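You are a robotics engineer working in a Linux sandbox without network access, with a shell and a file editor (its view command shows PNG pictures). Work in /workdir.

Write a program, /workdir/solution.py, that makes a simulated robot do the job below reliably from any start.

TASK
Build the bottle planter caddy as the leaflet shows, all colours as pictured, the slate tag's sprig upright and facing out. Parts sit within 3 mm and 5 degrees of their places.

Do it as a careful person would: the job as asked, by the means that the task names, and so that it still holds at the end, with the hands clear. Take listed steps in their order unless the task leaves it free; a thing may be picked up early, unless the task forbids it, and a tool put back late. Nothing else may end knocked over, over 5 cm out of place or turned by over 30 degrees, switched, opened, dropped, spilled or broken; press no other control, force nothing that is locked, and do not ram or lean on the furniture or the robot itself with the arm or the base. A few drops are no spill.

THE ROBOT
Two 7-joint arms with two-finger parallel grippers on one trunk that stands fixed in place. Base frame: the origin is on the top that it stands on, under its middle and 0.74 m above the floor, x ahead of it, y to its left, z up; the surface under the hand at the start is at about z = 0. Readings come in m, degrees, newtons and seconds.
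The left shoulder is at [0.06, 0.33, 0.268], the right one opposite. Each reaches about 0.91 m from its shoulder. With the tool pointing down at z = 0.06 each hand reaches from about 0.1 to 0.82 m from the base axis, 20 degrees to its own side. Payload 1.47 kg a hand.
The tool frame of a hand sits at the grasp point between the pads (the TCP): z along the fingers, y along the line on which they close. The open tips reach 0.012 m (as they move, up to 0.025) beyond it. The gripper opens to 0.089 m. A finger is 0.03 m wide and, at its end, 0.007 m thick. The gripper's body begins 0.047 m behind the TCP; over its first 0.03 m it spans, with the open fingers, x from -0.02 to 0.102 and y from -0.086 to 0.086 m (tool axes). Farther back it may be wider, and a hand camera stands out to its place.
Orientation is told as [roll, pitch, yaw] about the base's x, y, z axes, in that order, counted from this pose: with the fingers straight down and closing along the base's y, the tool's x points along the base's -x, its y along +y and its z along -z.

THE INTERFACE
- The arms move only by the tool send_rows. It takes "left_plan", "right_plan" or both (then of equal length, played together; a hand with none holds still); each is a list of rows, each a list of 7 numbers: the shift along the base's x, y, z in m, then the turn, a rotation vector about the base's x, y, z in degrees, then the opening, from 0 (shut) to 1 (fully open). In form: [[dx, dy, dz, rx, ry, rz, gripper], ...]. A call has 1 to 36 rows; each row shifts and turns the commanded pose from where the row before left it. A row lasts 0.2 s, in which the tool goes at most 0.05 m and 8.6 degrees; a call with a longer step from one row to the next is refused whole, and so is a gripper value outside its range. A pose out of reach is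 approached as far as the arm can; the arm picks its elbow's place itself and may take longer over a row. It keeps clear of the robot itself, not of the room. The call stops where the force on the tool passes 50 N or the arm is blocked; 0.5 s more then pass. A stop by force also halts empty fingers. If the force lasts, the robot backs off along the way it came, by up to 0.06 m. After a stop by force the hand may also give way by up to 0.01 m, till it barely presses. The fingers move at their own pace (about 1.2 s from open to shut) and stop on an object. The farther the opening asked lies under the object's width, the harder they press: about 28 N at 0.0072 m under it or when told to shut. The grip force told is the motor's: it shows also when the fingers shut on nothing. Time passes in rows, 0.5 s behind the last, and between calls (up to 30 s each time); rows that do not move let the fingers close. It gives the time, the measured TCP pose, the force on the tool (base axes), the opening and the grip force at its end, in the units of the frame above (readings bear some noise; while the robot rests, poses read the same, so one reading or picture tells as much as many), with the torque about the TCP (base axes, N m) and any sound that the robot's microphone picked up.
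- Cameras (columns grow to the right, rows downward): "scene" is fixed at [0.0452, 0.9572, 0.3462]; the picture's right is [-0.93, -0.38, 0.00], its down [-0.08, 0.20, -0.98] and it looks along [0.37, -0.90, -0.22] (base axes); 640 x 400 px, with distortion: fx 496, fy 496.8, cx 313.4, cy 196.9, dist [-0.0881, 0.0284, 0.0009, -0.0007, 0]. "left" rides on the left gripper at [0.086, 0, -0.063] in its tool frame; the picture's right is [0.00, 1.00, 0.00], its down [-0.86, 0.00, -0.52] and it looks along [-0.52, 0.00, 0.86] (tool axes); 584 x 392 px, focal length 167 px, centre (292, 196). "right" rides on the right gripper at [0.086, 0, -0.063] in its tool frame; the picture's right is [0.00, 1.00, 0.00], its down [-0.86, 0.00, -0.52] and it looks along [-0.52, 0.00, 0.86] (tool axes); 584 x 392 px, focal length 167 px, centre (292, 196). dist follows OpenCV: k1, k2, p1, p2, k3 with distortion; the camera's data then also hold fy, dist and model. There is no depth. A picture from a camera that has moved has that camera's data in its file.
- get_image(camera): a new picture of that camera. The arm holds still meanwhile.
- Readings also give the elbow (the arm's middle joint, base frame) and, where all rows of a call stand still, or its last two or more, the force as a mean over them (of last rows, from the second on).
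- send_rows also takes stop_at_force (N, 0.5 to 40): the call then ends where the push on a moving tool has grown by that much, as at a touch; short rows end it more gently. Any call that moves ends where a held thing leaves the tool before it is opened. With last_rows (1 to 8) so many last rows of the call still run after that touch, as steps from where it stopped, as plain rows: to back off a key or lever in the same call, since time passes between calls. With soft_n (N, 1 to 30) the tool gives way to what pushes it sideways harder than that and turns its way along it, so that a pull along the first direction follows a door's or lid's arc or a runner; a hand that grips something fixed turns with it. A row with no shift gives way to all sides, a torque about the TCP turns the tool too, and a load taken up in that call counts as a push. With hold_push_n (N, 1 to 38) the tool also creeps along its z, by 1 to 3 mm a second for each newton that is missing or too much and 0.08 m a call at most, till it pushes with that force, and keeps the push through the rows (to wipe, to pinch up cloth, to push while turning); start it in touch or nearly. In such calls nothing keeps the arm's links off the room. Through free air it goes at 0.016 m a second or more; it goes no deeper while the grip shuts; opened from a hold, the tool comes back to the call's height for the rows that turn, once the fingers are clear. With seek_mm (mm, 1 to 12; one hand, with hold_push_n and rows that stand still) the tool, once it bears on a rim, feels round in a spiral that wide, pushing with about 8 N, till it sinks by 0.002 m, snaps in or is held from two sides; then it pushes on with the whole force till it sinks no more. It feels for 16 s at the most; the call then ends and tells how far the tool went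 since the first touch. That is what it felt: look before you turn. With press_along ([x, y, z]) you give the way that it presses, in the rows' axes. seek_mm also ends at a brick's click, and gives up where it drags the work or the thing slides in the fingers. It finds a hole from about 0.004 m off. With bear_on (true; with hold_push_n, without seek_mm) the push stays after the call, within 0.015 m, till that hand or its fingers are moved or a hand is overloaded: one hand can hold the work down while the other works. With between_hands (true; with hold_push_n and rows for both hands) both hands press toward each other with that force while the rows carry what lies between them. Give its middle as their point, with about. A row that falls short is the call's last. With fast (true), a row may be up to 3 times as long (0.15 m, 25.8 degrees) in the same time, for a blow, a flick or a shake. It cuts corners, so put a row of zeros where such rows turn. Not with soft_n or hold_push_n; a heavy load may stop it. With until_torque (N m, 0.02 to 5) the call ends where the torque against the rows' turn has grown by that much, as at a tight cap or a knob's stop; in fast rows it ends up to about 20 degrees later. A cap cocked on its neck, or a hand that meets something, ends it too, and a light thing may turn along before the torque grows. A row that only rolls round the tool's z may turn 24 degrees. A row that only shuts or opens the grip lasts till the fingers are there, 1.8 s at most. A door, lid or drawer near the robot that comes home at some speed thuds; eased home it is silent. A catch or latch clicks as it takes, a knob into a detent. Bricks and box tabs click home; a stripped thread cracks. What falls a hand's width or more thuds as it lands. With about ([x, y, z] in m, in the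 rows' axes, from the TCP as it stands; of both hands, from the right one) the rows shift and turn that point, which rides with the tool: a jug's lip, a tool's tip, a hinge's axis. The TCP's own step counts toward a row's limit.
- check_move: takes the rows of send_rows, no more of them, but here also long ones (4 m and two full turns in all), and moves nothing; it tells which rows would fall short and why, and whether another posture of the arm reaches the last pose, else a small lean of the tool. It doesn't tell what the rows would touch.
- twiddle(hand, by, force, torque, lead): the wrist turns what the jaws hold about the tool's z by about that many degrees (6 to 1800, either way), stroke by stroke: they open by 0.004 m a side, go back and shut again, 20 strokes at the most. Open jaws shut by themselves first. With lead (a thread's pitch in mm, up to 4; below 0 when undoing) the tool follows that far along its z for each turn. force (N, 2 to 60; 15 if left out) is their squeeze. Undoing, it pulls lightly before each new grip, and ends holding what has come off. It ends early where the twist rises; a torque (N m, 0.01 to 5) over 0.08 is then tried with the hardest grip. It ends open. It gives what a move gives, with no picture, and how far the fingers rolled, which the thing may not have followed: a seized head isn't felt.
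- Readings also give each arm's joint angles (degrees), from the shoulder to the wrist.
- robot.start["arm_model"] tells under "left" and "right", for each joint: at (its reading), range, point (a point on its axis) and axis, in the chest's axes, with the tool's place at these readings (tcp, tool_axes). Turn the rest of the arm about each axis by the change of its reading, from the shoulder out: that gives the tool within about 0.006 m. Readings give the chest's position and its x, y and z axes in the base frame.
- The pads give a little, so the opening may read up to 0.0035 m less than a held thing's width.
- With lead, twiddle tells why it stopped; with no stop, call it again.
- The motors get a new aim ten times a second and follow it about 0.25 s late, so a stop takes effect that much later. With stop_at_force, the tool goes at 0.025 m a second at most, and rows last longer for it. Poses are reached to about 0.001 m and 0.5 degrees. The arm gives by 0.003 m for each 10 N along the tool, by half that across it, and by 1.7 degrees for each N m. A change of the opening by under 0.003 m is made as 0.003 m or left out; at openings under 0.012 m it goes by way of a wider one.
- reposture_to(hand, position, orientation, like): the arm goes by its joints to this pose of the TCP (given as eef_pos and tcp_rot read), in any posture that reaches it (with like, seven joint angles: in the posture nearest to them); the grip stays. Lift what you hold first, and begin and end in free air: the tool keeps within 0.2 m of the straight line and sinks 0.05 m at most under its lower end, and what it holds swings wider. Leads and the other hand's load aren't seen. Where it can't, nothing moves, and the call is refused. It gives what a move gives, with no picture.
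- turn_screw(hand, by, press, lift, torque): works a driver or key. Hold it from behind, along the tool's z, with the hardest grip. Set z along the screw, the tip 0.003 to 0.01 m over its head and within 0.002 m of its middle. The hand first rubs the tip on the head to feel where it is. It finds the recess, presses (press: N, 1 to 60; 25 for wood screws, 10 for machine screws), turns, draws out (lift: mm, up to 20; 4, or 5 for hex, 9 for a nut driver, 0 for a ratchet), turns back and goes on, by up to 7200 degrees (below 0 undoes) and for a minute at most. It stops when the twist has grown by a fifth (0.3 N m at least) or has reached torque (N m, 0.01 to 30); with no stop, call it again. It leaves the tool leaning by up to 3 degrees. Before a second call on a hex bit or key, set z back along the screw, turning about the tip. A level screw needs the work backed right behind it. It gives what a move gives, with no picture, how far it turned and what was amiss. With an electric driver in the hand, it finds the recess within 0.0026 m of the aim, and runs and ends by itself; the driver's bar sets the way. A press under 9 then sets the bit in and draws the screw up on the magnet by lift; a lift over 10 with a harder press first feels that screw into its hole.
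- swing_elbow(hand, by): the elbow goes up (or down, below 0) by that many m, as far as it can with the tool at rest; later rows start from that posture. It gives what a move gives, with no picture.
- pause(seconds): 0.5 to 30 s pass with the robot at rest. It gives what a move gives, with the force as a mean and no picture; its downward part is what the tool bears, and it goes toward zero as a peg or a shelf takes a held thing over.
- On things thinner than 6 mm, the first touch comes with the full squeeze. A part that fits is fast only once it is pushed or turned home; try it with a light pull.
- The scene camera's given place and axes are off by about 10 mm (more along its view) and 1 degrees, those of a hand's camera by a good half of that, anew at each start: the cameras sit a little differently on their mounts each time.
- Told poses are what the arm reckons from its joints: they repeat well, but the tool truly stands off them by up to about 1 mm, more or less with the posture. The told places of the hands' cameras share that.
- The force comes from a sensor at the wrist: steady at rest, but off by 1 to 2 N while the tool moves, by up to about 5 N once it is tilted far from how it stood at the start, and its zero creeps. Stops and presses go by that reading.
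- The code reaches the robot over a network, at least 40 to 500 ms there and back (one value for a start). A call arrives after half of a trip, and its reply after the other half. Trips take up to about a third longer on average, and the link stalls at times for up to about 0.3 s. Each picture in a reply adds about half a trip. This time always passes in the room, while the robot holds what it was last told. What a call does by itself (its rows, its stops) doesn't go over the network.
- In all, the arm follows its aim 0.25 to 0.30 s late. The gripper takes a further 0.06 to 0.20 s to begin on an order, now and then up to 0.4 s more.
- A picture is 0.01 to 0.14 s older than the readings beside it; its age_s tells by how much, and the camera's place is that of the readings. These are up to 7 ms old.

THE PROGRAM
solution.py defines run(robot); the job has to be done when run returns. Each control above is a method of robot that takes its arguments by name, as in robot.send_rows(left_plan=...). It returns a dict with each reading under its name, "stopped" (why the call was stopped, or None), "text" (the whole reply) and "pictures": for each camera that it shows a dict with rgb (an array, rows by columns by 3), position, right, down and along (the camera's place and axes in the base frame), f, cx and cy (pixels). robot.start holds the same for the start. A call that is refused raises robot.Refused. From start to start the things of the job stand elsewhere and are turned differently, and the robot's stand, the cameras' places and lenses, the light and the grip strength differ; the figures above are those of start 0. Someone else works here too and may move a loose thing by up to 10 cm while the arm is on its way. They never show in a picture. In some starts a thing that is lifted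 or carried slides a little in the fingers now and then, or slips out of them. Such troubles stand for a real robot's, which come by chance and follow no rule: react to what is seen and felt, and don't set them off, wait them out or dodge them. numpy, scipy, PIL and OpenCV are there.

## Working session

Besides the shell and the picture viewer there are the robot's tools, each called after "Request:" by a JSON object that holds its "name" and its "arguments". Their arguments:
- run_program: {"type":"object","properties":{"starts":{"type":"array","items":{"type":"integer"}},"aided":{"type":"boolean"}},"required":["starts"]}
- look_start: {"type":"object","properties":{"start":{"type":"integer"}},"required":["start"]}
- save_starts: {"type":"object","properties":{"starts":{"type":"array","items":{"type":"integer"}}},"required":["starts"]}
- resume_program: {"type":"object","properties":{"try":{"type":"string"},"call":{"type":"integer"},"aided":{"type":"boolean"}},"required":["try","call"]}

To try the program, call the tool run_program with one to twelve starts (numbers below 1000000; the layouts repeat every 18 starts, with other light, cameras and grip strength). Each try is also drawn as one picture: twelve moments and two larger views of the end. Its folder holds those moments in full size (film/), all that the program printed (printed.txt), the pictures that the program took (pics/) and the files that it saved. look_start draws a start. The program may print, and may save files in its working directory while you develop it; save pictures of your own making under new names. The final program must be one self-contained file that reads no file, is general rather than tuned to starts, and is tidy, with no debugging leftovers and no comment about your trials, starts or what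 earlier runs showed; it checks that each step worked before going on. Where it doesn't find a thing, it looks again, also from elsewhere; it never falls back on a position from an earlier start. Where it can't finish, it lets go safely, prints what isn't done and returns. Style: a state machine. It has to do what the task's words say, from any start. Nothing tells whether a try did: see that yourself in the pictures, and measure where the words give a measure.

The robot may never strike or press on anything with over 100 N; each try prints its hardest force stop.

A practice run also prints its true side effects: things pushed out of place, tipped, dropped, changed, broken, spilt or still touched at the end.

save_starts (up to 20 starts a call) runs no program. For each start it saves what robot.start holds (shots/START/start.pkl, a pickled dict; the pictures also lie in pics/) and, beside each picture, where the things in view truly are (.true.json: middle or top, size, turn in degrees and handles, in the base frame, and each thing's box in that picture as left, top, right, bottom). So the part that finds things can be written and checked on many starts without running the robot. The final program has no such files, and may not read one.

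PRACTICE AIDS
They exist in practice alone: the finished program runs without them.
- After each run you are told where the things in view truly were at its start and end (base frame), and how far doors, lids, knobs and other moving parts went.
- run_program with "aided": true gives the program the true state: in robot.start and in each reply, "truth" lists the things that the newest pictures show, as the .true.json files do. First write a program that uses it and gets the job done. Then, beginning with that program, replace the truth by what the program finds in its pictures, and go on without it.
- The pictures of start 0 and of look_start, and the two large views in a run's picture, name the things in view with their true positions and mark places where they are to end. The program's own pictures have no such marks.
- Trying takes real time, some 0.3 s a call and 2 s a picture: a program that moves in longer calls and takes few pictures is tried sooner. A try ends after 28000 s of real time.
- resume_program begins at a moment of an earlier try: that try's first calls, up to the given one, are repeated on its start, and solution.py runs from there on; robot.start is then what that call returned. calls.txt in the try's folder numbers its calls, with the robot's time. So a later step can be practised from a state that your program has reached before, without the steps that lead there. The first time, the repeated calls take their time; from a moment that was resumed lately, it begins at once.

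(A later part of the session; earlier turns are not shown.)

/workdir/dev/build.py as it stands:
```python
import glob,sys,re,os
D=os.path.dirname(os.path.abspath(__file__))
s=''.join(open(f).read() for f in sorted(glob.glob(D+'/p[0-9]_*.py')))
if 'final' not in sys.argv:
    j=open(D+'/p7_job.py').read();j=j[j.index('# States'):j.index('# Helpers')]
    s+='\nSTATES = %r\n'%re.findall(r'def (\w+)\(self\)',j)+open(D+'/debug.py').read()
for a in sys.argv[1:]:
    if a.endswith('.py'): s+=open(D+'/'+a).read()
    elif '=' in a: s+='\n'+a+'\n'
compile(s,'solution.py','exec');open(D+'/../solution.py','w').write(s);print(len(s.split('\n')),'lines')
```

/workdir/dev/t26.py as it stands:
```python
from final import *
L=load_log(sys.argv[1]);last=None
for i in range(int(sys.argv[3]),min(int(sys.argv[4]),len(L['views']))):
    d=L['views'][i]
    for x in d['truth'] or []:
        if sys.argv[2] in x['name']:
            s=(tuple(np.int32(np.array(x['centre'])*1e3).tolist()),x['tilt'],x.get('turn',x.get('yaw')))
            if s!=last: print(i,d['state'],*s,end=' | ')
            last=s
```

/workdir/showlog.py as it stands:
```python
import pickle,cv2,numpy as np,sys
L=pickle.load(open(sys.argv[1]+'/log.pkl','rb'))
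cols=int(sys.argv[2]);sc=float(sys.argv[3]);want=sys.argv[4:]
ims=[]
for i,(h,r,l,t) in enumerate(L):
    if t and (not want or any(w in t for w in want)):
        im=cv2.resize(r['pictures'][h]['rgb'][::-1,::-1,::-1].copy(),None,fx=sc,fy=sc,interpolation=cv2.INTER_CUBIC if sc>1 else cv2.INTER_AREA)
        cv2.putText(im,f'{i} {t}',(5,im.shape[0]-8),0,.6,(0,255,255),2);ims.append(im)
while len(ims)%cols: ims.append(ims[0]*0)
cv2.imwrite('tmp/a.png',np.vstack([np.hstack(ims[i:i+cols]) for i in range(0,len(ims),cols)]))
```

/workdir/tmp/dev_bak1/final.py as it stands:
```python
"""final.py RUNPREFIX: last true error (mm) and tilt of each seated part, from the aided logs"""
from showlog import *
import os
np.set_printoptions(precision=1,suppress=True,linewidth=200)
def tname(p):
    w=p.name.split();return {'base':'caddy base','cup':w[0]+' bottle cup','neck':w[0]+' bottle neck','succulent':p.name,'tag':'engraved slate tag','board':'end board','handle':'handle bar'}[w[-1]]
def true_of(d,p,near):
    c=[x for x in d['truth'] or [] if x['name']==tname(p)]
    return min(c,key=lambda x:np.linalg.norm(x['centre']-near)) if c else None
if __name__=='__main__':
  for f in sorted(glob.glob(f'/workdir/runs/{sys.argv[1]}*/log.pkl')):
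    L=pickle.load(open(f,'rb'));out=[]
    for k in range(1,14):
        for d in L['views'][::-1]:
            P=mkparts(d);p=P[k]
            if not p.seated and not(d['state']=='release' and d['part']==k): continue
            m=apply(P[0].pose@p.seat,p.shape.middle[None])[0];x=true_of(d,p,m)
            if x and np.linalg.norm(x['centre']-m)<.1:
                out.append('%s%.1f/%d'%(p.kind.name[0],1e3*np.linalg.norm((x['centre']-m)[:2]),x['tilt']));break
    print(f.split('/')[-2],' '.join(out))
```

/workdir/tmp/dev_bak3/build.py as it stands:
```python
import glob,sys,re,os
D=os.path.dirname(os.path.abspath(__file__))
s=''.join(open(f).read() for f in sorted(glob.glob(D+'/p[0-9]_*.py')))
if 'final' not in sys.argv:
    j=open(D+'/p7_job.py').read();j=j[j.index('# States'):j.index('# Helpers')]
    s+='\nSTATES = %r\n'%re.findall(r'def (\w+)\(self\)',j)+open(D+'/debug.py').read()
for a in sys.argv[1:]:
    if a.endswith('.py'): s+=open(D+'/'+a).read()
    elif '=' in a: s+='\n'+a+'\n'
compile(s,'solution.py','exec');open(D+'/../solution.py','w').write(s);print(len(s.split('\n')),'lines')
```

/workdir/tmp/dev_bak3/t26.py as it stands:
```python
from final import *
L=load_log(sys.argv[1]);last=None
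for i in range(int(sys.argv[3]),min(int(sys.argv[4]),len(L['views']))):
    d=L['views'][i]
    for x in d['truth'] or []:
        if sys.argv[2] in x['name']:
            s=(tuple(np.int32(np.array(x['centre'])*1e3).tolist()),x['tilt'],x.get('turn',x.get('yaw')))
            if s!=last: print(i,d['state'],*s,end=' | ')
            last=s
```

```bash
cd /workdir/dev; cat rp.py; ls ../runs | tail -30; timeout 300 python3 rp.py 022_start25 59
```

```text
"""offline planner at a logged view"""
from final import *
import time
class R: pass
def setup(run,i):
    L=load_log(run);d=L['views'][i];d0=[d for d in L['views'] if d['state']=='lay_base'][0]
    r=R();r.start=L['start'];arms=[Arm(r,'left'),Arm(r,'right')];P=mkparts(d);sc=Scene(P,[a.shoulder[:2] for a in arms]);sc.gaps=np.float32(L['gaps']);sc.wall=L['wall']
    if d['hand']=='right': arms.reverse()
    for p,T in zip(P,d0['poses']): p.origin=T if T is not None and T[2,2]>.99 else None
    return L,arms,P,sc,P[d['part']]
def opt(t,s,e): return t.arm.name[0],round(t.cost,1),round(t.grip.opening*1e3),t.arm.stations(np.array([s@t.taken@t.grip.tool,e@t.placed@t.grip.tool])).dot(np.diag([1e3,1,1e3,1,1,1])).round().astype(int).tolist()
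if __name__=='__main__':
    L,arms,P,sc,p=setup(sys.argv[1],int(sys.argv[2]));goal=P[0].pose@p.seat;print(p.name,p.middle()*1e3,p.pose[:3,2].round(2).tolist())
    for t in transfers(sc,arms,p,p.pose,goal)[:4]: print('direct',*opt(t,p.pose,goal))
    t0=time.time();V=vacant_places(sc,p);print(len(V),'places',time.time()-t0)
    for pl in [v for v in V if v[2,2]>.99][:4]: print(pl[:3,3]*1e3,[opt(t,p.pose,pl) for t in transfers(sc,arms,p,p.pose,pl)[:1]])
    t0=time.time();h=halfway_place(sc,arms,p,goal);print('halfway',None if h is None else (h[:3,3]*1e3,h[2,2]),time.time()-t0)
017_start12
017_start13
017_start16
018_start1
018_start16
018_start3
018_start8
018_start9
019_start10
019_start11
019_start14
019_start15
019_start17
019_start2
020_start18
020_start19
020_start22
020_start23
020_start25
020_start27
021_start18
021_start19
021_start20
021_start21
021_start23
022_start22
022_start24
022_start25
022_start31
022_start34
amber cup [295.8 399.4  28.3] [0.87, 0.49, -0.0]
14 places 0.10882878303527832
[365.7 403.3   0. ] []
[172.  196.8   0. ] []
halfway (array([196.8, 221.5,  27. ]), np.float64(2.220446049250313e-16)) 5.714856386184692
```

```bash
cd /workdir/dev; python3 build.py xdrop.py 'MOST_DROPS=4' 'DROPS={1:.2,2:.2,3:.2,4:.25,5:.25,6:.25,7:.4,8:.4,9:.4,10:.7,11:.7,12:.7,13:.9}'; cat sl.sh; cat final.py | head -50
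```

```text
1920 lines
#!/bin/bash
# sl.sh RUN 'start regex' N : compact log excerpt
awk -v pat="$2" '$0 ~ pat {f=1} f' /workdir/runs/$1/log.txt | head -${3:-40} | sed -E 's/ r\[[^]]*\]//; s/ +/ /g; s/\[ /[/g; s/stopped in row [0-9]+ \((left|right) hand\): //; s/ real[0-9]+//' | if [ -z "$4" ]; then sed -E 's/ j\[[^]]*\]//'; else cat; fi | cut -c1-${W:-170}
"""final.py RUNPREFIX: last true error (mm, against the true base) and tilt of each seated part, from the aided logs"""
from showlog import *
import os
np.set_printoptions(precision=1,suppress=True,linewidth=200)
def tname(p):
    w=p.name.split();return {'base':'caddy base','cup':w[0]+' bottle cup','neck':w[0]+' bottle neck','succulent':p.name,'tag':'engraved slate tag','board':'end board','handle':'handle bar'}[w[-1]]
def true_of(d,p,near):
    c=[x for x in d['truth'] or [] if x['name']==tname(p)]
    return min(c,key=lambda x:np.linalg.norm(x['centre']-near)) if c else None
if __name__=='__main__':
  for f in sorted(glob.glob(f'/workdir/runs/{sys.argv[1]}*/log.pkl')):
    L=pickle.load(open(f,'rb'));out=[]
    for k in range(1,14):
        for d in L['views'][::-1]:
            P=mkparts(d);p=P[k]
            if P[0].pose is None or not p.seated and not(d['state']=='verify' and d['part']==k): continue
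            b=true_of(d,P[0],P[0].middle())
            if not b: continue
            B=P[0].pose.copy();B[:2,3]=b['centre'][:2]
            m=apply(B@p.seat,p.shape.middle[None])[0];x=true_of(d,p,m)
            if x and np.linalg.norm(x['centre']-m)<.1:
                out.append('%s%.1f/%d'%(p.kind.name[0],1e3*np.linalg.norm((x['centre']-m)[:2]),x['tilt']));break
    print(f.split('/')[-2],' '.join(out))
```

Request:
{"name": "run_program", "arguments": {"starts": [24,25,31,20,40], "aided": true}}

```text
start 24: the program ran to its end; ended at 3032 s after 2169 calls; force stops 0; side effects: none; picture: runs/023_start24/film.png
truly, at the start (base frame, m): caddy base middle [0.221, 0.543, 0.017], turned -12.0 degrees; green bottle cup middle [0.315, 0.702, 0.035], turned 94.0 degrees; green bottle neck middle [0.358, 0.91, 0.04], turned -139.0 degrees; green succulent middle [0.11, 0.166, 0.031], turned -91.0 degrees; amber bottle cup middle [0.465, 0.729, 0.035], turned -97.0 degrees; amber bottle neck middle [0.154, 0.836, 0.04], turned 179.0 degrees; purple succulent middle [0.243, 0.379, 0.031], turned -136.0 degrees; blue bottle cup middle [0.116, 0.681, 0.035], turned 29.0 degrees; blue bottle neck middle [0.454, 0.9, 0.04], turned -131.0 degrees; yellow succulent middle [0.342, 0.328, 0.031], turned -70.0 degrees; end board middle [0.365, 0.2, 0.115], turned 0.0 degrees; end board middle [0.435, 0.2, 0.115], turned 0.0 degrees; handle bar middle [0.428, 0.515, 0.019], turned -81.0 degrees; engraved slate tag middle [0.295, 0.2, 0.037], turned -90.0 degrees; green lantern pane middle [0.392, 0.092, 0.071], turned -90.0 degrees; blue lantern pane middle [0.342, 0.092, 0.071], turned -90.0 degrees
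truly, at the end (base frame, m): caddy base middle [0.23, 0.588, 0.017], turned 3.0 degrees; green bottle neck middle [0.159, 0.592, 0.071], turned -136.0 degrees; green succulent middle [0.159, 0.592, 0.111], turned 26.0 degrees; amber bottle neck middle [0.229, 0.596, 0.072], turned 155.0 degrees; purple succulent middle [0.23, 0.596, 0.111], turned -79.0 degrees; blue bottle cup middle [0.3, 0.6, 0.049], turned -28.0 degrees; blue bottle neck middle [0.299, 0.6, 0.071], turned -141.0 degrees; yellow succulent middle [0.3, 0.6, 0.111], turned -22.0 degrees; end board middle [0.352, 0.594, 0.117], turned -177.0 degrees; end board middle [0.108, 0.582, 0.117], turned 3.0 degrees; handle bar middle [0.229, 0.588, 0.207], turned 3.0 degrees; bottle neck rack middle [0.28, 0.793, 0.017], turned -92.0 degrees
green cup: it is not where it was
green succulent: the left hand did not arrive (the held thing left the tool)
purple succulent: the left hand did not arrive (the held thing left the tool)
left end board: the left hand did not arrive (the held thing left the tool)
right end board: the left hand did not arrive (the held thing left the tool)
right end board: it does not go in
right end board: it does not go in
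right end board: it does not go in
right end board: it does not go in
right end board: it has left the fingers
right end board: the left hand did not arrive (stopped in row 10 (left hand): the held thing left the tool; the commanded pose is now the measured one)
right end board: it does not go in
right end board: it does not go in
right end board: it does not go in
handle: it is not where it was
The caddy is built.
sim 3032.3 MB 610 cpu 472 real 2590 views 491

start 25: the program ran to its end; ended at 1812 s after 1287 calls; force stops 0; side effects: none; picture: runs/023_start25/film.png
truly, at the start (base frame, m): caddy base middle [0.31, 0.21, 0.017], turned -90.0 degrees; green bottle cup middle [0.172, 0.197, 0.035], turned 32.0 degrees; green bottle neck middle [0.25, 0.632, 0.04], turned 147.0 degrees; green succulent middle [0.442, 0.001, 0.031], turned -60.0 degrees; amber bottle cup middle [0.366, 0.405, 0.035], turned -75.0 degrees; amber bottle neck middle [0.527, 0.509, 0.04], turned -159.0 degrees; purple succulent middle [0.537, -0.119, 0.031], turned -153.0 degrees; blue bottle cup middle [0.265, 0.443, 0.035], turned -160.0 degrees; blue bottle neck middle [0.181, 0.384, 0.04], turned -4.0 degrees; yellow succulent middle [0.343, 0.005, 0.031], turned 41.0 degrees; end board middle [0.365, -0.1, 0.115], turned 0.0 degrees; end board middle [0.435, -0.1, 0.115], turned 0.0 degrees; handle bar middle [0.445, 0.2, 0.019], turned -87.0 degrees; engraved slate tag middle [0.295, -0.1, 0.037], turned -90.0 degrees; green lantern pane middle [0.392, -0.208, 0.071], turned -90.0 degrees; blue lantern pane middle [0.342, -0.208, 0.071], turned -90.0 degrees
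truly, at the end (base frame, m): caddy base middle [0.31, 0.21, 0.017], turned -90.0 degrees; green bottle cup middle [0.318, 0.28, 0.049], turned 72.0 degrees; green bottle neck middle [0.318, 0.28, 0.071], turned 76.0 degrees; green succulent middle [0.317, 0.28, 0.111], turned -20.0 degrees; amber bottle cup middle [0.318, 0.21, 0.049], turned -115.0 degrees; amber bottle neck middle [0.318, 0.211, 0.071], turned 152.0 degrees; purple succulent middle [0.318, 0.21, 0.111], turned -132.0 degrees; blue bottle cup middle [0.318, 0.14, 0.049], turned 130.0 degrees; blue bottle neck middle [0.318, 0.139, 0.072], turned -84.0 degrees; yellow succulent middle [0.318, 0.142, 0.111], turned 45.0 degrees; end board middle [0.31, 0.332, 0.117], turned 90.0 degrees; end board middle [0.31, 0.088, 0.117], turned 90.0 degrees; handle bar middle [0.31, 0.21, 0.207], turned -90.0 degrees; engraved slate tag middle [0.271, 0.21, 0.039], turned -90.0 degrees
truly, parts that move: door lever turns from 0 (shut) to 40 (open) degrees: -0 at the start, -0 to -0 on the way, -0 at the end
green succulent: the left hand did not arrive (the held thing left the tool)
green succulent: it is not where it was
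green succulent: it is not where it was
yellow succulent: it is not where it was
slate tag: the left hand did not arrive (the held thing left the tool)
left end board: the left hand did not arrive (the held thing left the tool)
right end board: the left hand did not arrive (the held thing left the tool)
The caddy is built.
sim 1812.4 MB 604 cpu 422 real 1651 views 241

start 31: the program ran to its end; ended at 1816 s after 1144 calls; force stops 0; side effects: none; picture: runs/023_start31/film.png
truly, at the start (base frame, m): caddy base middle [0.297, 0.207, 0.017], turned -93.0 degrees; green bottle cup middle [0.567, 0.582, 0.035], turned -33.0 degrees; green bottle neck middle [0.452, 0.44, 0.04], turned 63.0 degrees; amber bottle cup middle [0.347, 0.596, 0.035], turned -84.0 degrees; amber bottle neck middle [0.364, 0.425, 0.04], turned -139.0 degrees; purple succulent middle [0.181, 0.166, 0.031], turned -165.0 degrees; blue bottle cup middle [0.115, 0.431, 0.035], turned -4.0 degrees; yellow succulent middle [0.144, 0.09, 0.031], turned -92.0 degrees; end board middle [0.381, -0.083, 0.115], turned 4.0 degrees; end board middle [0.451, -0.079, 0.115], turned 4.0 degrees; handle bar middle [0.442, 0.131, 0.018], turned -68.0 degrees; engraved slate tag middle [0.311, -0.088, 0.037], turned -86.0 degrees; bottle neck rack middle [0.365, 0.52, 0.017], turned -90.0 degrees; red lantern pane middle [0.442, -0.208, 0.071], turned -90.0 degrees; planter leaflet middle [0.631, 0.17, 0.133], turned -90.0 degrees; green lantern pane middle [0.392, -0.208, 0.071], turned -90.0 degrees
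truly, at the end (base frame, m): caddy base middle [0.297, 0.207, 0.017], turned -93.0 degrees; green bottle cup middle [0.308, 0.276, 0.049], turned -75.0 degrees; green bottle neck middle [0.308, 0.277, 0.072], turned 30.0 degrees; green succulent middle [0.308, 0.276, 0.111], turned 97.0 degrees; amber bottle cup middle [0.306, 0.206, 0.049], turned -129.0 degrees; amber bottle neck middle [0.305, 0.205, 0.071], turned -109.0 degrees; purple succulent middle [0.306, 0.206, 0.111], turned 153.0 degrees; blue bottle cup middle [0.302, 0.136, 0.049], turned 123.0 degrees; blue bottle neck middle [0.302, 0.136, 0.071], turned 98.0 degrees; yellow succulent middle [0.302, 0.136, 0.111], turned -47.0 degrees; end board middle [0.303, 0.328, 0.117], turned 87.0 degrees; end board middle [0.291, 0.085, 0.117], turned 87.0 degrees; handle bar middle [0.298, 0.207, 0.207], turned -93.0 degrees; engraved slate tag middle [0.258, 0.208, 0.039], turned -93.0 degrees
truly, parts that move: door lever turns from 0 (shut) to 40 (open) degrees: -0 at the start, -0 to -0 on the way, -0 at the end
amber cup: the left hand did not arrive (the held thing left the tool)
blue cup: the left hand did not arrive (the held thing left the tool)
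blue cup: the left hand did not arrive (stopped in row 7 (left hand): the held thing left the tool; the commanded pose is now the measured one)
amber neck: the left hand did not arrive (the held thing left the tool)
green succulent: the left hand did not arrive (the held thing left the tool)
The caddy is built.
sim 1815.4 MB 601 cpu 292 real 1551 views 231

start 20: the program ran to its end; ended at 1306 s after 786 calls; force stops 0; side effects: none; picture: runs/023_start20/film.png
truly, at the start (base frame, m): caddy base middle [0.277, 0.054, 0.017], turned -97.0 degrees; green bottle cup middle [0.254, 0.264, 0.035], turned -93.0 degrees; green bottle neck middle [0.381, 0.317, 0.04], turned -85.0 degrees; green succulent middle [0.107, 0.033, 0.031], turned 116.0 degrees; amber bottle cup middle [0.487, 0.391, 0.035], turned 157.0 degrees; amber bottle neck middle [0.225, 0.441, 0.04], turned 78.0 degrees; purple succulent middle [0.418, -0.131, 0.031], turned 94.0 degrees; blue bottle cup middle [0.138, 0.249, 0.035], turned -118.0 degrees; blue bottle neck middle [0.3, 0.461, 0.04], turned -100.0 degrees; yellow succulent middle [0.044, -0.096, 0.031], turned 34.0 degrees; end board middle [0.331, -0.237, 0.115], turned -2.0 degrees; end board middle [0.401, -0.239, 0.115], turned -2.0 degrees; handle bar middle [0.428, 0.079, 0.019], turned -93.0 degrees; engraved slate tag middle [0.261, -0.235, 0.037], turned -92.0 degrees; planter leaflet middle [0.576, 0.071, 0.133], turned -90.0 degrees; handle rest middle [0.428, 0.079, 0.006], turned -93.0 degrees
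truly, at the end (base frame, m): caddy base middle [0.277, 0.054, 0.017], turned -97.0 degrees; green bottle cup middle [0.292, 0.122, 0.049], turned -110.0 degrees; green bottle neck middle [0.293, 0.123, 0.072], turned -120.0 degrees; green succulent middle [0.026, 0.102, 0.024], turned -29.0 degrees; amber bottle cup middle [0.284, 0.052, 0.049], turned 170.0 degrees; amber bottle neck middle [0.284, 0.052, 0.071], turned -10.0 degrees; purple succulent middle [0.418, -0.131, 0.031], turned 94.0 degrees; blue bottle cup middle [0.276, -0.017, 0.049], turned -134.0 degrees; blue bottle neck middle [0.276, -0.018, 0.071], turned -107.0 degrees; yellow succulent middle [0.044, -0.096, 0.031], turned 34.0 degrees; end board middle [0.331, -0.237, 0.115], turned -2.0 degrees; end board middle [0.401, -0.239, 0.115], turned -2.0 degrees; handle bar middle [0.428, 0.079, 0.019], turned -93.0 degrees; engraved slate tag middle [0.261, -0.235, 0.037], turned -92.0 degrees; grooved post middle [0.342, -0.77, 0.075], turned -90.0 degrees; post rack middle [0.315, -0.77, 0.015], turned -90.0 degrees
truly, parts that move: door lever turns from 0 (shut) to 40 (open) degrees: -0 at the start, -0 to -0 on the way, -0 at the end
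amber neck: the left hand did not arrive (the held thing left the tool)
blue neck: the left hand did not arrive (the held thing left the tool)
green succulent: the left hand did not arrive (the held thing left the tool)
green succulent: the left hand did not arrive (out of reach)
green succulent: the left hand did not arrive (out of reach)
green succulent: the left hand did not arrive (out of reach)
green succulent: the left hand did not arrive (out of reach)
green succulent: the left hand did not arrive (out of reach)
green succulent: the left hand did not arrive (out of reach)
green succulent: no grip serves to fetch it and set it down
green succulent: the left hand did not arrive (out of reach)
green succulent: the left hand did not arrive (out of reach)
green succulent: the left hand did not arrive (out of reach)
green succulent: the left hand did not arrive (out of reach)
green succulent: the left hand did not arrive (out of reach)
green succulent: no grip serves to fetch it and set it down
green succulent: the left hand did not arrive (out of reach)
Not done: green succulent, purple succulent, yellow succulent, slate tag, left end board, right end board, handle.
sim 1305.4 MB 596 cpu 312 real 1263 views 132

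start 40: the program ran to its end; ended at 2392 s after 2106 calls; force stops 0; side effects: none; picture: runs/023_start40/film.png
truly, at the start (base frame, m): caddy base middle [0.187, 0.519, 0.017], turned 147.0 degrees; green bottle cup middle [0.381, 0.718, 0.035], turned -71.0 degrees; green bottle neck middle [0.504, 0.845, 0.04], turned -58.0 degrees; green succulent middle [0.532, 0.153, 0.031], turned -23.0 degrees; amber bottle cup middle [0.415, 0.904, 0.035], turned 40.0 degrees; amber bottle neck middle [0.224, 0.805, 0.04], turned -170.0 degrees; purple succulent middle [0.248, 0.33, 0.031], turned -53.0 degrees; blue bottle cup middle [0.135, 0.705, 0.035], turned -75.0 degrees; blue bottle neck middle [0.33, 0.91, 0.04], turned 103.0 degrees; yellow succulent middle [0.2, 0.19, 0.031], turned 104.0 degrees; end board middle [0.36, 0.219, 0.115], turned 3.0 degrees; end board middle [0.429, 0.223, 0.115], turned 3.0 degrees; handle bar middle [0.418, 0.436, 0.019], turned -78.0 degrees; engraved slate tag middle [0.29, 0.216, 0.037], turned -87.0 degrees; red lantern pane middle [0.442, 0.092, 0.071], turned -90.0 degrees; green lantern pane middle [0.392, 0.092, 0.071], turned -90.0 degrees
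truly, at the end (base frame, m): caddy base middle [0.187, 0.519, 0.017], turned 147.0 degrees; green bottle cup middle [0.24, 0.473, 0.049], turned -80.0 degrees; green bottle neck middle [0.24, 0.474, 0.071], turned -60.0 degrees; green succulent middle [0.532, 0.153, 0.031], turned -23.0 degrees; amber bottle cup middle [0.181, 0.513, 0.049], turned 180.0 degrees; amber bottle neck middle [0.182, 0.51, 0.124], turned 157.0 degrees; purple succulent middle [0.248, 0.33, 0.031], turned -53.0 degrees; blue bottle cup middle [0.123, 0.551, 0.049], turned -119.0 degrees; blue bottle neck middle [0.33, 0.91, 0.04], turned 103.0 degrees; yellow succulent middle [0.2, 0.19, 0.031], turned 104.0 degrees; end board middle [0.36, 0.219, 0.115], turned 3.0 degrees; end board middle [0.429, 0.223, 0.115], turned 3.0 degrees; handle bar middle [0.418, 0.436, 0.019], turned -78.0 degrees; engraved slate tag middle [0.29, 0.216, 0.037], turned -87.0 degrees; bottle neck rack middle [0.365, 0.82, 0.017], turned -90.0 degrees
green cup: it is not where it was
amber cup: the left hand did not arrive (the held thing left the tool)
amber neck: it does not go in
amber neck: it does not go in
amber neck: it does not go in
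amber neck: it does not go in
amber neck: it does not go in
amber neck: it does not go in
amber neck: it does not go in
amber neck: it does not go in
amber neck: it does not go in
amber neck: it does not go in
amber neck: it does not go in
amber neck: it does not go in
amber neck: it does not go in
amber neck: it does not go in
amber neck: it does not go in
Not done: amber neck, blue neck, green succulent, purple succulent, yellow succulent, slate tag, left end board, right end board, handle.
sim 2391.6 MB 599 cpu 191 real 2277 views 545
```

```bash
cd /workdir/dev; grep -nE '^ \[|DROP|relocate|check [a-z]+ [a-z]+ [0-9]|^[a-z]|option' ../runs/023_start40/log.txt | grep -v '#' | sed -E 's/ real[0-9]+//' | awk 'NR>25 && NR<85' | cut -c1-200
```

```text
329:  option left 0.8 open 0.07 [[674.0, 58.0, 63.0, 112.0, -9.0, -4.0], [220.0, 57.0, 77.0, 60.0, -9.0, 5.0]]
330: [approach] amber cup t397
336: [grip] amber cup t403
342: [carry] amber cup t412
350: DROP amber cup [0.271, 0.658, 0.164]
351:amber cup: the left hand did not arrive (the held thing left the tool)
352: [recover] amber cup t418
355: [choose] amber cup t421
356: [search] amber cup t421
377:  relocate amber cup 0.22 [(0.26, [236, 662, 25], 91, False), (0.21, [236, 662, 25], 91, True)]
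378: [inspect] amber cup t441
398:  relocate amber cup 0.22 [(0.34, [236, 662, 25], 90, False), (0.28, [236, 662, 25], 89, True)]
399: [choose] amber cup t478
400: [plan] amber cup t478
403:  option left 7.0 open 0.061 [[401.0, 61.0, 33.0, 341.0, 16.0, 47.0], [219.0, 58.0, 74.0, 268.0, -40.0, 1.0]]
404: [approach] amber cup t478
412: [grip] amber cup t508
418: [carry] amber cup t519
430: [seat] amber cup t528
444: [release] amber cup t546
447: [verify] amber cup t550
449:  check amber cup 1 0.6 0.46 0.38
450: [choose] amber cup t550
451: [plan] blue cup t550
454:  option left 0.4 open 0.07 [[383.0, 79.0, 62.0, 271.0, -10.0, 0.0], [231.0, 74.0, 76.0, 232.0, -8.0, 6.0]]
455: [approach] blue cup t550
461: [grip] blue cup t555
467: [carry] blue cup t565
475: [seat] blue cup t568
503: [release] blue cup t597
506: [verify] blue cup t601
508:  check blue cup 1 1.4 0.66 0.38
509: [choose] blue cup t601
510: [plan] green neck t601
513:  option left 2.0 open 0.07 [[680.0, 49.0, 80.0, 231.0, -0.0, -0.0], [230.0, 39.0, 110.0, 238.0, 0.0, -0.0]]
514: [approach] green neck t601
520: [grip] green neck t608
526: [carry] green neck t617
535: [seat] green neck t624
546: [release] green neck t645
549: [verify] green neck t649
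551:  check green neck 1 1.2 0.82 0.59
552: [choose] green neck t649
553: [plan] amber neck t649
556:  option left 2.0 open 0.07 [[503.0, 71.0, 79.0, 250.0, 0.0, 1.0], [219.0, 56.0, 110.0, 250.0, 0.0, -0.0]]
557: [approach] amber neck t649
563: [grip] amber neck t656
569: [carry] amber neck t665
578: [seat] amber neck t671
702:amber neck: it does not go in
703: [recover] amber neck t766
705: [carry] amber neck t768
713: [seat] amber neck t771
831:amber neck: it does not go in
832: [recover] amber neck t861
834: [carry] amber neck t863
842: [seat] amber neck t866
964:amber neck: it does not go in
965: [recover] amber neck t960
```

```bash
cd /workdir/dev; python3 t26.py 023_start40 'amber bottle cup' 40 90 | cut -c1-150 | head -40; sed -n 285,332p p3_vision.py
```

```text
40 lay_base (415, 904, 35) 0 40.0 | 61 grip (415, 905, 35) 0 40.0 | 62 search (236, 662, 27) 90 -49.0 | 76 carry (181, 512, 136) 179 180.0 | 77 seat (
        trials = frames @ jolts(shape, random, len(frames), size)
        results = score(trials)
        frames[results > scores] = trials[results > scores]
        scores = np.maximum(scores, results)
    marks = apply(frames, shape.middle + np.diag(shape.extent / 2 * ((0, 0, 1) if part.kind.round else 1)))
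    found = []
    while len(found) < 24 and scores.max() > 0:
        best = scores.argmax()
        apart = np.linalg.norm(marks - marks[best], axis=2)
        scores *= np.where(apart.max(1) < 13 * MM, 0, np.where(apart.mean(1) < 1.5 * shape.size, 0.9, 1))
        if not any(overlap(part, frames[best], other) for other in known):
            found.append(frames[best])
    return found


# ------------------------------------------------------------------------ measuring a part

def edge_equations(view, clear, shape, frame, window):
    """Looks for each model edge in the picture, within a window across it.

    Returns the edge points, how many pixels each moves across its edge for a shift of the point,
    how many pixels the edge that was found lies off, and how distinct it is (0 to 1).
    """
    samples = shape.outline(apply(inverse(frame), view.eye[None])[0])
    points, tangents = apply(frame, samples[:, :3]), samples[:, 3:] @ frame[:3, :3].T
    pixels, depth = view.project(points)
    seen = sample(clear, pixels) & (depth > 0.03) & (angle_between(tangents, points - view.eye) % 170 > 10)
    heights = apply(frame, shape.corners)[:, 2]
    if frame[2, 2] > 0.9 and heights.min() > 8 * MM and heights.max() > BASE_TOP + 20 * MM:
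        seen &= points[:, 2] > BASE_TOP
    points, tangents, pixels, depth = points[seen], tangents[seen], pixels[seen], depth[seen]
    if not len(points):
        return np.zeros((0, 3)), np.zeros((0, 3)), np.zeros(0), np.zeros(0)
    along = unit(view.project(points + 0.1 * MM * tangents)[0] - pixels)
    across = np.c_[-along[:, 1], along[:, 0]]
    slopes = np.stack([np.sum((view.project(points + 0.01 * MM * axis)[0] - pixels) * across, 1)
                       for axis in np.eye(3)], 1) / (0.01 * MM)
    reach = np.clip(window * np.linalg.norm(slopes, axis=1), 1.2, 14)[:, None]
    offsets = np.arange(-np.ceil(reach.max()) - 2, np.ceil(reach.max()) + 2.1, 0.25)
    probes, light = pixels[:, None] + offsets[:, None] * across[:, None], view.light
    profile = sum(cv2.remap(light, np.float32(probes + side * along[:, None]), None, cv2.INTER_CUBIC,
                            borderMode=cv2.BORDER_REPLICATE) for side in (-1, 0, 1)) / 3
    steep = np.linalg.norm(ndimage.gaussian_filter1d(profile, 2.2, axis=1, order=1), axis=2)
    contrast = 4 * steep / (np.linalg.norm(ndimage.gaussian_filter1d(profile, 4, axis=1), axis=2) + 0.03)
    distinct = contrast ** 2 / (contrast ** 2 + 0.1 ** 2)
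    peak = (steep >= np.roll(steep, 1, 1)) & (steep >= np.roll(steep, -1, 1)) & (np.abs(offsets) <= reach)
    merit = peak * distinct * np.exp(-0.5 * (offsets / reach) ** 2)
    rows, best = np.arange(len(points)), np.clip(merit.argmax(1), 1, len(offsets) - 2)
```

```bash
cd /workdir/dev; cat showlog.py crops.py; awk 'NR>=378 && NR<=450' ../runs/023_start40/log.txt | grep -E 'view|^ \[' | tr '\n' ' ' | sed -E 's/ +/ /g; s/real[0-9]+//g'
```

```text
"""showlog.py RUN cols scale idx... : montage of logged views with the believed poses drawn"""
import sys,pickle,cv2,numpy as np,glob
exec(''.join(open(f).read() for f in sorted(glob.glob('/workdir/dev/p[0-9]_*.py'))))
def load_log(run): return pickle.load(open((glob.glob(f'/workdir/runs/{run}/log.pkl')+glob.glob(f'/workdir/runs/{run}*/log.pkl'))[0],'rb'))
def mkview(d,cam=None):
    if cam is None:
        cam=Camera();cam.error=d['error'].copy();cam.cast=d['cast']
    rgb=cv2.imdecode(d['jpg'],1);t=d['told']
    return View(cam,dict(rgb=rgb,position=t[:3,3],right=t[:3,0],down=t[:3,1],along=t[:3,2],f=d['lens'][0,0],cx=d['lens'][0,2]+.5,cy=d['lens'][1,2]+.5),d['tool'],d['width'])
def mkparts(d):
    parts=leaflet_parts()
    for p,T,s,m in zip(parts,d['poses'],d['seated'],d['merits']): p.pose,p.seated,p.merit=T,s,m
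    return parts
def picture(d,scale,marks=True,v=None,parts=None):
    v=v or mkview(d);im=cv2.resize(np.uint8(255*(v.rgb/255.)**0.75),None,fx=scale,fy=scale,interpolation=cv2.INTER_CUBIC)
    for p in (parts or mkparts(d)) if marks else ():
        if p.pose is None: continue
        s=p.shape.outline(apply(inverse(p.pose),v.eye[None])[0]);px,z=v.project(apply(p.pose,s[:,:3]))
        for q in (px[z>.02]+.5)*scale-.5: cv2.circle(im,tuple(np.int32(np.rint(q))),0 if scale<1.5 else 1,(0,255,255),-1)
    return im
def montage(ims,cols):
    ims=list(ims)
    while len(ims)%cols: ims.append(ims[0]*0)
    cv2.imwrite('/workdir/tmp/a.png',np.vstack([np.hstack(ims[i:i+cols]) for i in range(0,len(ims),cols)])[...,::-1])
if __name__=='__main__':
    L=load_log(sys.argv[1]);ims=[]
    for a in sys.argv[4:]:
        d=L['views'][int(a.rstrip('n'))];im=picture(d,float(sys.argv[3]),not a.endswith('n'));cv2.putText(im,f"{a} {d['state']}",(4,14),0,.5,(255,0,0),1);ims.append(im)
    montage(ims,int(sys.argv[2]))
import sys; sys.path.insert(0,'/workdir/dev')
from ba import *
cal=pickle.load(open('/workdir/tmp/ba.pkl','rb'))
rows=[]
for n in map(int,sys.argv[2:]):
    st,L,T=load(n);Vs=[V(h,p) for h,p,l,_ in L]
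    for v in Vs: v.T=v.told@nudge(cal[n,v.h])
    for t in T:
        if any(k in t['name'] for k in sys.argv[1].split(',')):
            c=np.array(t['centre']);o=[]
            for v in sorted(Vs,key=lambda v:np.linalg.norm(v.T[:3,3]-c)):
                q=v.K@v.T[:3,:3].T@(c-v.T[:3,3]);u=q[:2]/q[2]
                if q[2]>0 and 20<u[0]<564 and 15<u[1]<240 and len(o)<9:
                    d=c-v.T[:3,3];d/=np.linalg.norm(d);r=np.cross(d,[0,0,1]);r/=np.linalg.norm(r);dn=np.cross(d,r);res=.0012;N=100
                    o.append(cv2.warpPerspective(v.rgb,v.plane(c-(r+dn)*res*N/2,r*res,dn*res),(N,N),flags=cv2.WARP_INVERSE_MAP|cv2.INTER_CUBIC))
            o+=[np.zeros((100,100,3),np.uint8)]*(9-len(o));rows.append(np.hstack(o))
if len(rows)%2: rows.append(rows[0]*0)
k=len(rows)//2
cv2.imwrite('/workdir/tmp/a.png',np.hstack([np.vstack(rows[:k]),np.vstack(rows[k:])])[...,::-1])
 [inspect] amber cup t441  #319 view 68 #322 view 69 #325 view 70 #328 view 71 #331 view 72 #334 view 73 [choose] amber cup t478  [plan] amber cup t478  [approach] amber cup t478  #342 view 74 [grip] amber cup t508  #346 view 75 [carry] amber cup t519  #356 view 76 [seat] amber cup t528  #358 view 77 #365 view 78 [release] amber cup t546  [verify] amber cup t550  #368 view 79 [choose] amber cup t550  
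```

```bash
cd /workdir/dev; python3 showlog.py 023_start40 3 0.9 68n 69n 70n 71n 72n 73n 74n 77n 79n
```

```text
(no output)
```

View /workdir/tmp/a.png

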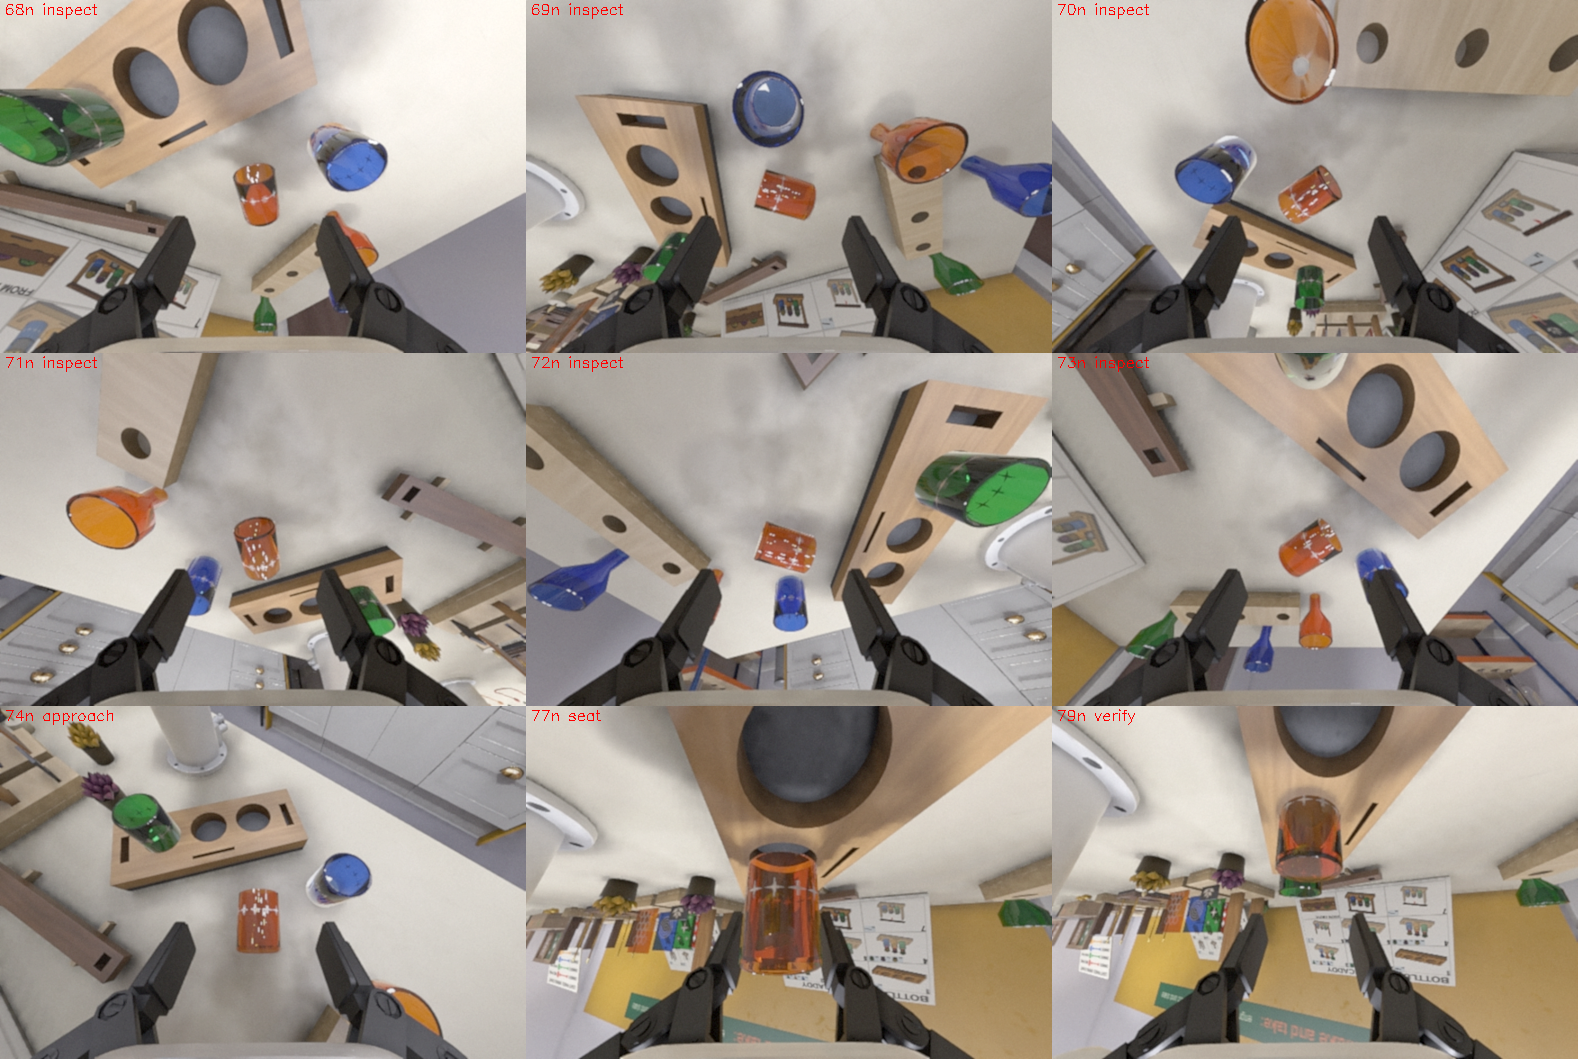

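```bash
cd /workdir/dev; awk '/DROP right end/{f=1} f' ../runs/023_start24/log.txt | grep -E '^ \[|DROP|relocate|check [a-z]+ [a-z]+ [0-9]|^[a-z]|option|seen' | grep -v '#' | sed -E 's/ real[0-9]+//; s/\.0,/,/g' | grep -vE 'choose|recover|\[grip|\[approach' | cut -c1-170 | head -70
```

```text
 DROP right end board [0.381, 0.542, 0.316]
right end board: the left hand did not arrive (the held thing left the tool)
 [search] right end board t1537
  relocate right end board 0.51 [(0.42, [399, 636, 6], 90, False), (0.3, [202, 632, 32], 77, True)]
 [inspect] right end board t1561
  relocate right end board 0.51 [(0.37, [401, 633, 5], 90, False), (0.12, [552, 588, 210], 88, True)]
 [plan] right end board t1600
  option left 7.4 open 0.06 [[505, 47, 30, 39, -25, 31.0], [411, 40, 182, 143, 30, 40.0]]
  seen right end board 0.49 0.51 [-1.2  1.6  0. ]
 [carry] right end board t1638
 [seat] right end board t1646
right end board: it does not go in
 [carry] right end board t1757
 [seat] right end board t1761
right end board: it does not go in
 [carry] right end board t1870
 [seat] right end board t1874
right end board: it does not go in
 [carry] right end board t1990
 [seat] right end board t1998
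right end board: it does not go in
 [carry] right end board t2103
 [seat] right end board t2105
right end board: it has left the fingers
 [search] right end board t2187
  relocate right end board 0.51 [(0.22, [257, 165, 7], 90, False), (0.48, [256, 163, 32], 106, True)]
 [inspect] right end board t2211
  relocate right end board 0.51 [(0.16, [256, 164, 7], 90, False), (0.43, [256, 162, 33], 106, True)]
 [plan] right end board t2260
  option left 6.2 open 0.06 [[255, -41, 53, 219, 11, -12.0], [652, 63, 26, 117, 0, 0.0]]
  seen right end board 0.72 0.51 [ 0.1  0.5 -3. ]
 [carry] right end board t2300
right end board: the left hand did not arrive (stopped in row 10 (left hand): the held thing left the tool; the commanded pose is now the measured one)
 [search] right end board t2308
  relocate right end board 0.51 [(0.45, [382, 363, 6], 90, False), (0.41, [382, 363, 5], 90, True)]
 [inspect] right end board t2335
  relocate right end board 0.51 [(0.53, [382, 362, 5], 90, False), (0.43, [382, 362, 5], 90, True)]
 [plan] right end board t2374
  option left 4.4 open 0.06 [[278, 7, 25, 171, -0, 0.0], [476, 83, 26, 142, 0, 0.0]]
  seen right end board 0.41 0.51 [ 0.4 -0.9 -0.9]
 [carry] right end board t2416
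 [seat] right end board t2426
right end board: it does not go in
 [carry] right end board t2539
 [seat] right end board t2542
right end board: it does not go in
 [carry] right end board t2645
 [seat] right end board t2648
right end board: it does not go in
 [carry] right end board t2756
 [seat] right end board t2760
 [release] right end board t2776
 [inspect] right end board t2781
  relocate right end board 0.51 [(0.57, [450, 903, 5], 90, False), (0.45, [450, 903, 5], 90, True)]
 [plan] right end board t2808
  option left 7.8 open 0.06 [[640, 52, 29, 217, 24, -32.0], [413, 40, 182, 143, 30, 40.0]]
  seen right end board 0.57 0.51 [ 0.9 -0.3 -0.2]
 [carry] right end board t2856
 [seat] right end board t2865
 [release] right end board t2884
 [verify] right end board t2889
 [plan] handle t2889
  option left 0.8 open 0.048 [[398, 20, 40, 79, -1, -2.0], [341, 50, 227, 133, 0, 0.0]]
  seen handle 0.05 0.57 [0.4 3.5 1.3]
handle: it is not where it was
 [search] handle t2897
  relocate handle 0.57 [(0.55, [443, 524, 18], 0, False), (0.44, [443, 524, 18], 1, True)]
 [inspect] handle t2919
  relocate handle 0.57 [(0.59, [443, 523, 18], 0, False), (0.47, [443, 523, 18], 0, True)]
 [plan] handle t2954
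```

```bash
cd /workdir/dev; W=190 ./sl.sh 023_start24 '\\[carry\\] right end board t1638' 48; echo; W=190 ./sl.sh 023_start24 '\\[carry\\] right end board t2416' 34
```

```text
 [carry] right end board t1638
 #1044 check every row is in reac
 #1045 check every row is in reac
 #1046 check every row is in reac
 #1047 t1641 l n6 d[0. 0. 179.6] g32 -> p[404.6 699.9 307.6] w45.1 F[-0.4 -0.1 -1.6] 
 #1048 t1645 l n19 d[-31.4 -106.6 0.7] g32 -> p[373.3 593.8 308.6] w45.1 F[0.1 1.1 -0.2] 
 #1049 t1646 l n2 d[-0.1 -0.5 -40.3] g32 -> p[374. 593.7 268.2] w45.1 F[-0.5 0.9 0.3] 
 #1050 view 217
 held right end board [56 56 50 49 49 51 51 49 56] 0 [0. 0.7 -0. -0.1 -0.1 0.1]
 base 0.78 [-0.4 3.4 0. 0. -0. 0.1]
 [seat] right end board t1646
 #1051 t1648 l n1 d[-1.6 3.5 0. ] g32 F5 -> p[371.6 596.6 268. ] w45.1 F[-0.3 0.7 -0.1] 
 #1052 t1652 l n16 d[0.8 0.6 -60.2] g32 F4 -> p[373.1 597.3 207.3] w45.1 F[0. 0.9 -0.4] 
 #1053 view 218
 held right end board [53 49 55 54 54 55 54 55 52] 0 [0.4 0.2 -0.9 -0. 0.1 0.1]
 base 0.71 [0.5 -0.3 0. 0. 0. 0.2]
 #1054 t1654 l n1 d[-0.4 -0.1 0. ] g32 F5 -> p[373.3 597.2 207.3] w45.1 F[-0.2 0.9 -0.3] 
 #1055 t1654 l n1 d[-0.5 0. 0. ] g32 F5 -> p[373.3 597.2 207.3] w45.1 F[-0.3 0.9 -0.3] 
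 #1056 t1655 l n1 d[-0.4 0. -0. ] g32 F5 -> p[371.7 596.6 207. ] w45.1 F[-0.2 0.8 -0.3] 
 #1057 t1656 l n1 d[0.6 0.4 0.2] g32 F5 -> p[372.9 597.4 207.7] w45.1 F[-0.3 1.4 -0.3] 
 #1058 t1658 l n30 d[-0.2 -0.2 -29.3] g32 F3 -> p[373.4 597.1 204.7] w45.1 F[-0.4 1.1 1. ] touch; the commanded pose now lies on the row's line, as far
 #1059 view 219
 held right end board [58 54 51 52 52 54 52 54 56] 0 [0. 0. -0.7 -0. 0. 0.1]
 seated? 23.5 23.4
 #1060 t1660 l n2 d[0. 0. 5.] g32 -> p[372.3 597.3 209.6] w45.1 F[-0.2 0.9 -0.7] 
 #1061 view 220
 held right end board [56 50 50 55 54 55 54 56 57] 8 [-0.2 0.2 -0.7 -0.1 -0.1 0.1]
 base 0.74 [-0.4 -0. 0.1 0. -0. -0.1]
 #1062 t1661 l n1 d[-1. -0.3 0. ] g32 F5 -> p[372.2 596.5 209.4] w45.1 F[0. 1. -0.3] 
 #1063 t1662 l n1 d[-0.9 0.2 0.2] g32 F5 -> p[371.1 597. 209.7] w45.1 F[-0.1 0.8 -0.4] 
 #1064 t1663 l n1 d[0.3 -0.3 -0.1] g32 F5 -> p[371.1 597. 209.3] w45.1 F[-0.1 0.8 -0.4] 
 #1065 t1664 l n1 d[-0.2 -0.2 0.2] g32 F5 -> p[371. 596.8 209.9] w45.1 F[-0.3 0.9 -0.3] 
 #1066 t1666 l n32 d[0.1 -0. -31.6] g32 F3 -> p[371.2 597.1 204.6] w45.1 F[-0.2 0.8 0.9] touch; the commanded pose now lies on the row's line, as far
 #1067 view 221
 held right end board [54 51 52 50 54 52 54 52 55] 8 [-0. 0.4 -0.6 -0.1 -0.1 0.2]
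 seated? 23.3 23.2
 #1068 t1668 l n2 d[0. 0. 5.] g32 -> p[370.8 596.7 209.7] w45.1 F[-0.3 0.9 -0.2] 
 #1069 view 222
 held right end board [53 51 47 54 53 53 55 55 53] 8 [-0. 0.3 -0.4 -0.1 -0.2 0.1]
 base 0.76 [0.2 0. 0.1 0. -0. -0.1]
 #1070 t1670 l n1 d[2.7 0.1 0. ] g32 F5 -> p[373.3 596.6 209.8] w45.1 F[-0.3 0.7 -0.3] 
 #1071 t1671 l n1 d[0.4 -0.1 -0.1] g32 F5 -> p[374.1 596.7 209.4] w45.1 F[0. 0.7 -0.1] 
 #1072 t1672 l n1 d[-0.6 0.1 0.3] g32 F5 -> p[372.9 596.7 209.9] w44.9 F[-0.2 0.6 -0.3] 
 #1073 t1673 l n1 d[0.2 -0. -0.1] g32 F5 -> p[373.8 596.6 210. ] w44.9 F[-0.3 0.7 -0.4] 
 #1074 t1675 l n32 d[-0.3 0.2 -31.3] g32 F3 -> p[373.8 596.6 205. ] w44.9 F[-0.3 0.7 0.9] touch; the commanded pose now lies on the row's line, as far
 #1075 view 223
 held right end board [56 56 52 51 53 50 54 51 59] 8 [0.3 0.6 -0.4 -0.1 -0.1 0.2]
 seated? 23.3 23.1

 [carry] right end board t2416
 #1679 check every row is in reac
 #1680 check every row is in reac
 #1681 check every row is in reac
 #1682 t2418 l n3 d[0. 0. 60.] g32 -> p[335.8 365.2 187.6] w43.9 F[0.4 1.1 -1. ] 
 #1683 t2423 l n18 d[-218. 437.1 0.6] g32 -> p[118.6 802.1 188.3] w43.9 F[0.1 1.4 -0.7] 
 #1684 reposture_to l -> p[118.9 802.2 188.3] 
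 #1685 t2426 l n3 d[-1.1 0.1 -62.3] g32 -> p[118.1 802.5 126.6] w43.9 F[0.1 1.2 -0.6] 
 #1686 view 373
 held right end board [74 82 40 28 27 30 24 5 74] 1 [-0.5 0.4 -0.6 -0.1 0.4 -0.1]
 [seat] right end board t2426
 #1687 t2428 l n1 d[-0. 0.5 0.6] g32 F5 -> p[118. 802.4 126.5] w43.9 F[0.2 0.9 -0.7] 
 #1688 t2432 l n19 d[-0.1 0.8 -74.1] g32 F4 -> p[117.9 802. 58. ] w43.9 F[0.2 1.2 -0.8] touch; the commanded pose now lies on the row's line, as fa
 #1689 t2434 l n3 d[0. 0. 6.] g32 -> p[118.2 802.9 63.9] w43.9 F[0.3 1.2 -0.9] 
 #1690 view 374
 held right end board [77 76 47 32 26 5 6 7 77] 8 [-0.7 -0.2 -2. -0.1 0.9 -0.2]
 #1691 t2435 l n1 d[-0.1 0.5 0.5] g32 F5 -> p[118.2 803.1 64.4] w43.9 F[0.5 1.2 -0.8] 
 #1692 t2436 l n1 d[0.2 -0. -0.2] g32 F5 -> p[118.1 803. 64.4] w43.9 F[0.3 1.2 -0.7] 
 #1693 t2437 l n1 d[0.3 0. -0.2] g32 F5 -> p[118.2 803. 64. ] w43.9 F[0.5 1.2 -0.8] 
 #1694 t2438 l n1 d[-0.1 0.4 -0.2] g32 F5 -> p[118.6 803.6 64.2] w43.9 F[0.2 1.1 -0.9] 
 #1695 t2440 l n36 d[-0.2 -0.3 -36. ] g32 F3 -> p[118.6 803.9 58.1] w43.9 F[0.1 0.9 0.4] touch; the commanded pose now lies on the row's line, as far
 #1696 view 375
 held right end board [78 74 42 29 28 28 6 5 77] 0 [-0.1 0.1 -1.8 -0.1 0.6 -0.1]
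 seated? 32.7 32.4
 #1697 t2442 l n2 d[0. 0. 5.] g32 -> p[118.3 803.2 62.9] w43.9 F[0.4 1.1 -0.9] 
 #1698 view 376
 held right end board [78 76 39 29 29 7 5 5 78] 0 [0.1 -0.1 -2.2 -0. 0.7 -0.1]
 #1699 t2444 l n1 d[-1.3 -1.3 0. ] g32 F5 -> p[116.7 801.9 63.4] w43.9 F[0. 0.7 -0.5] 
 #1700 t2444 l n1 d[-0. 0.2 -0.2] g32 F5 -> p[117.1 802.7 63.1] w43.9 F[0.4 1.4 -0.8] 
 #1701 t2445 l n1 d[0. -0.6 -0. ] g32 F5 -> p[116.6 801.7 62.9] w43.9 F[0.3 1.2 -1.1] 
 #1702 t2446 l n1 d[0.3 -0. -0.4] g32 F5 -> p[117.6 801.3 62.5] w43.9 F[0.2 1.2 -0.8] 
 #1703 t2449 l n36 d[-0.6 0.5 -35.9] g32 F3 -> p[117.5 801.7 58.1] w43.9 F[0.1 0.8 0.2] touch; the commanded pose now lies on the row's line, as far
 #1704 view 377
 held right end board [78 74 42 31 26 26 5 8 80] 8 [-0.3 0.1 -1.9 -0.1 0.7 -0.1]
```

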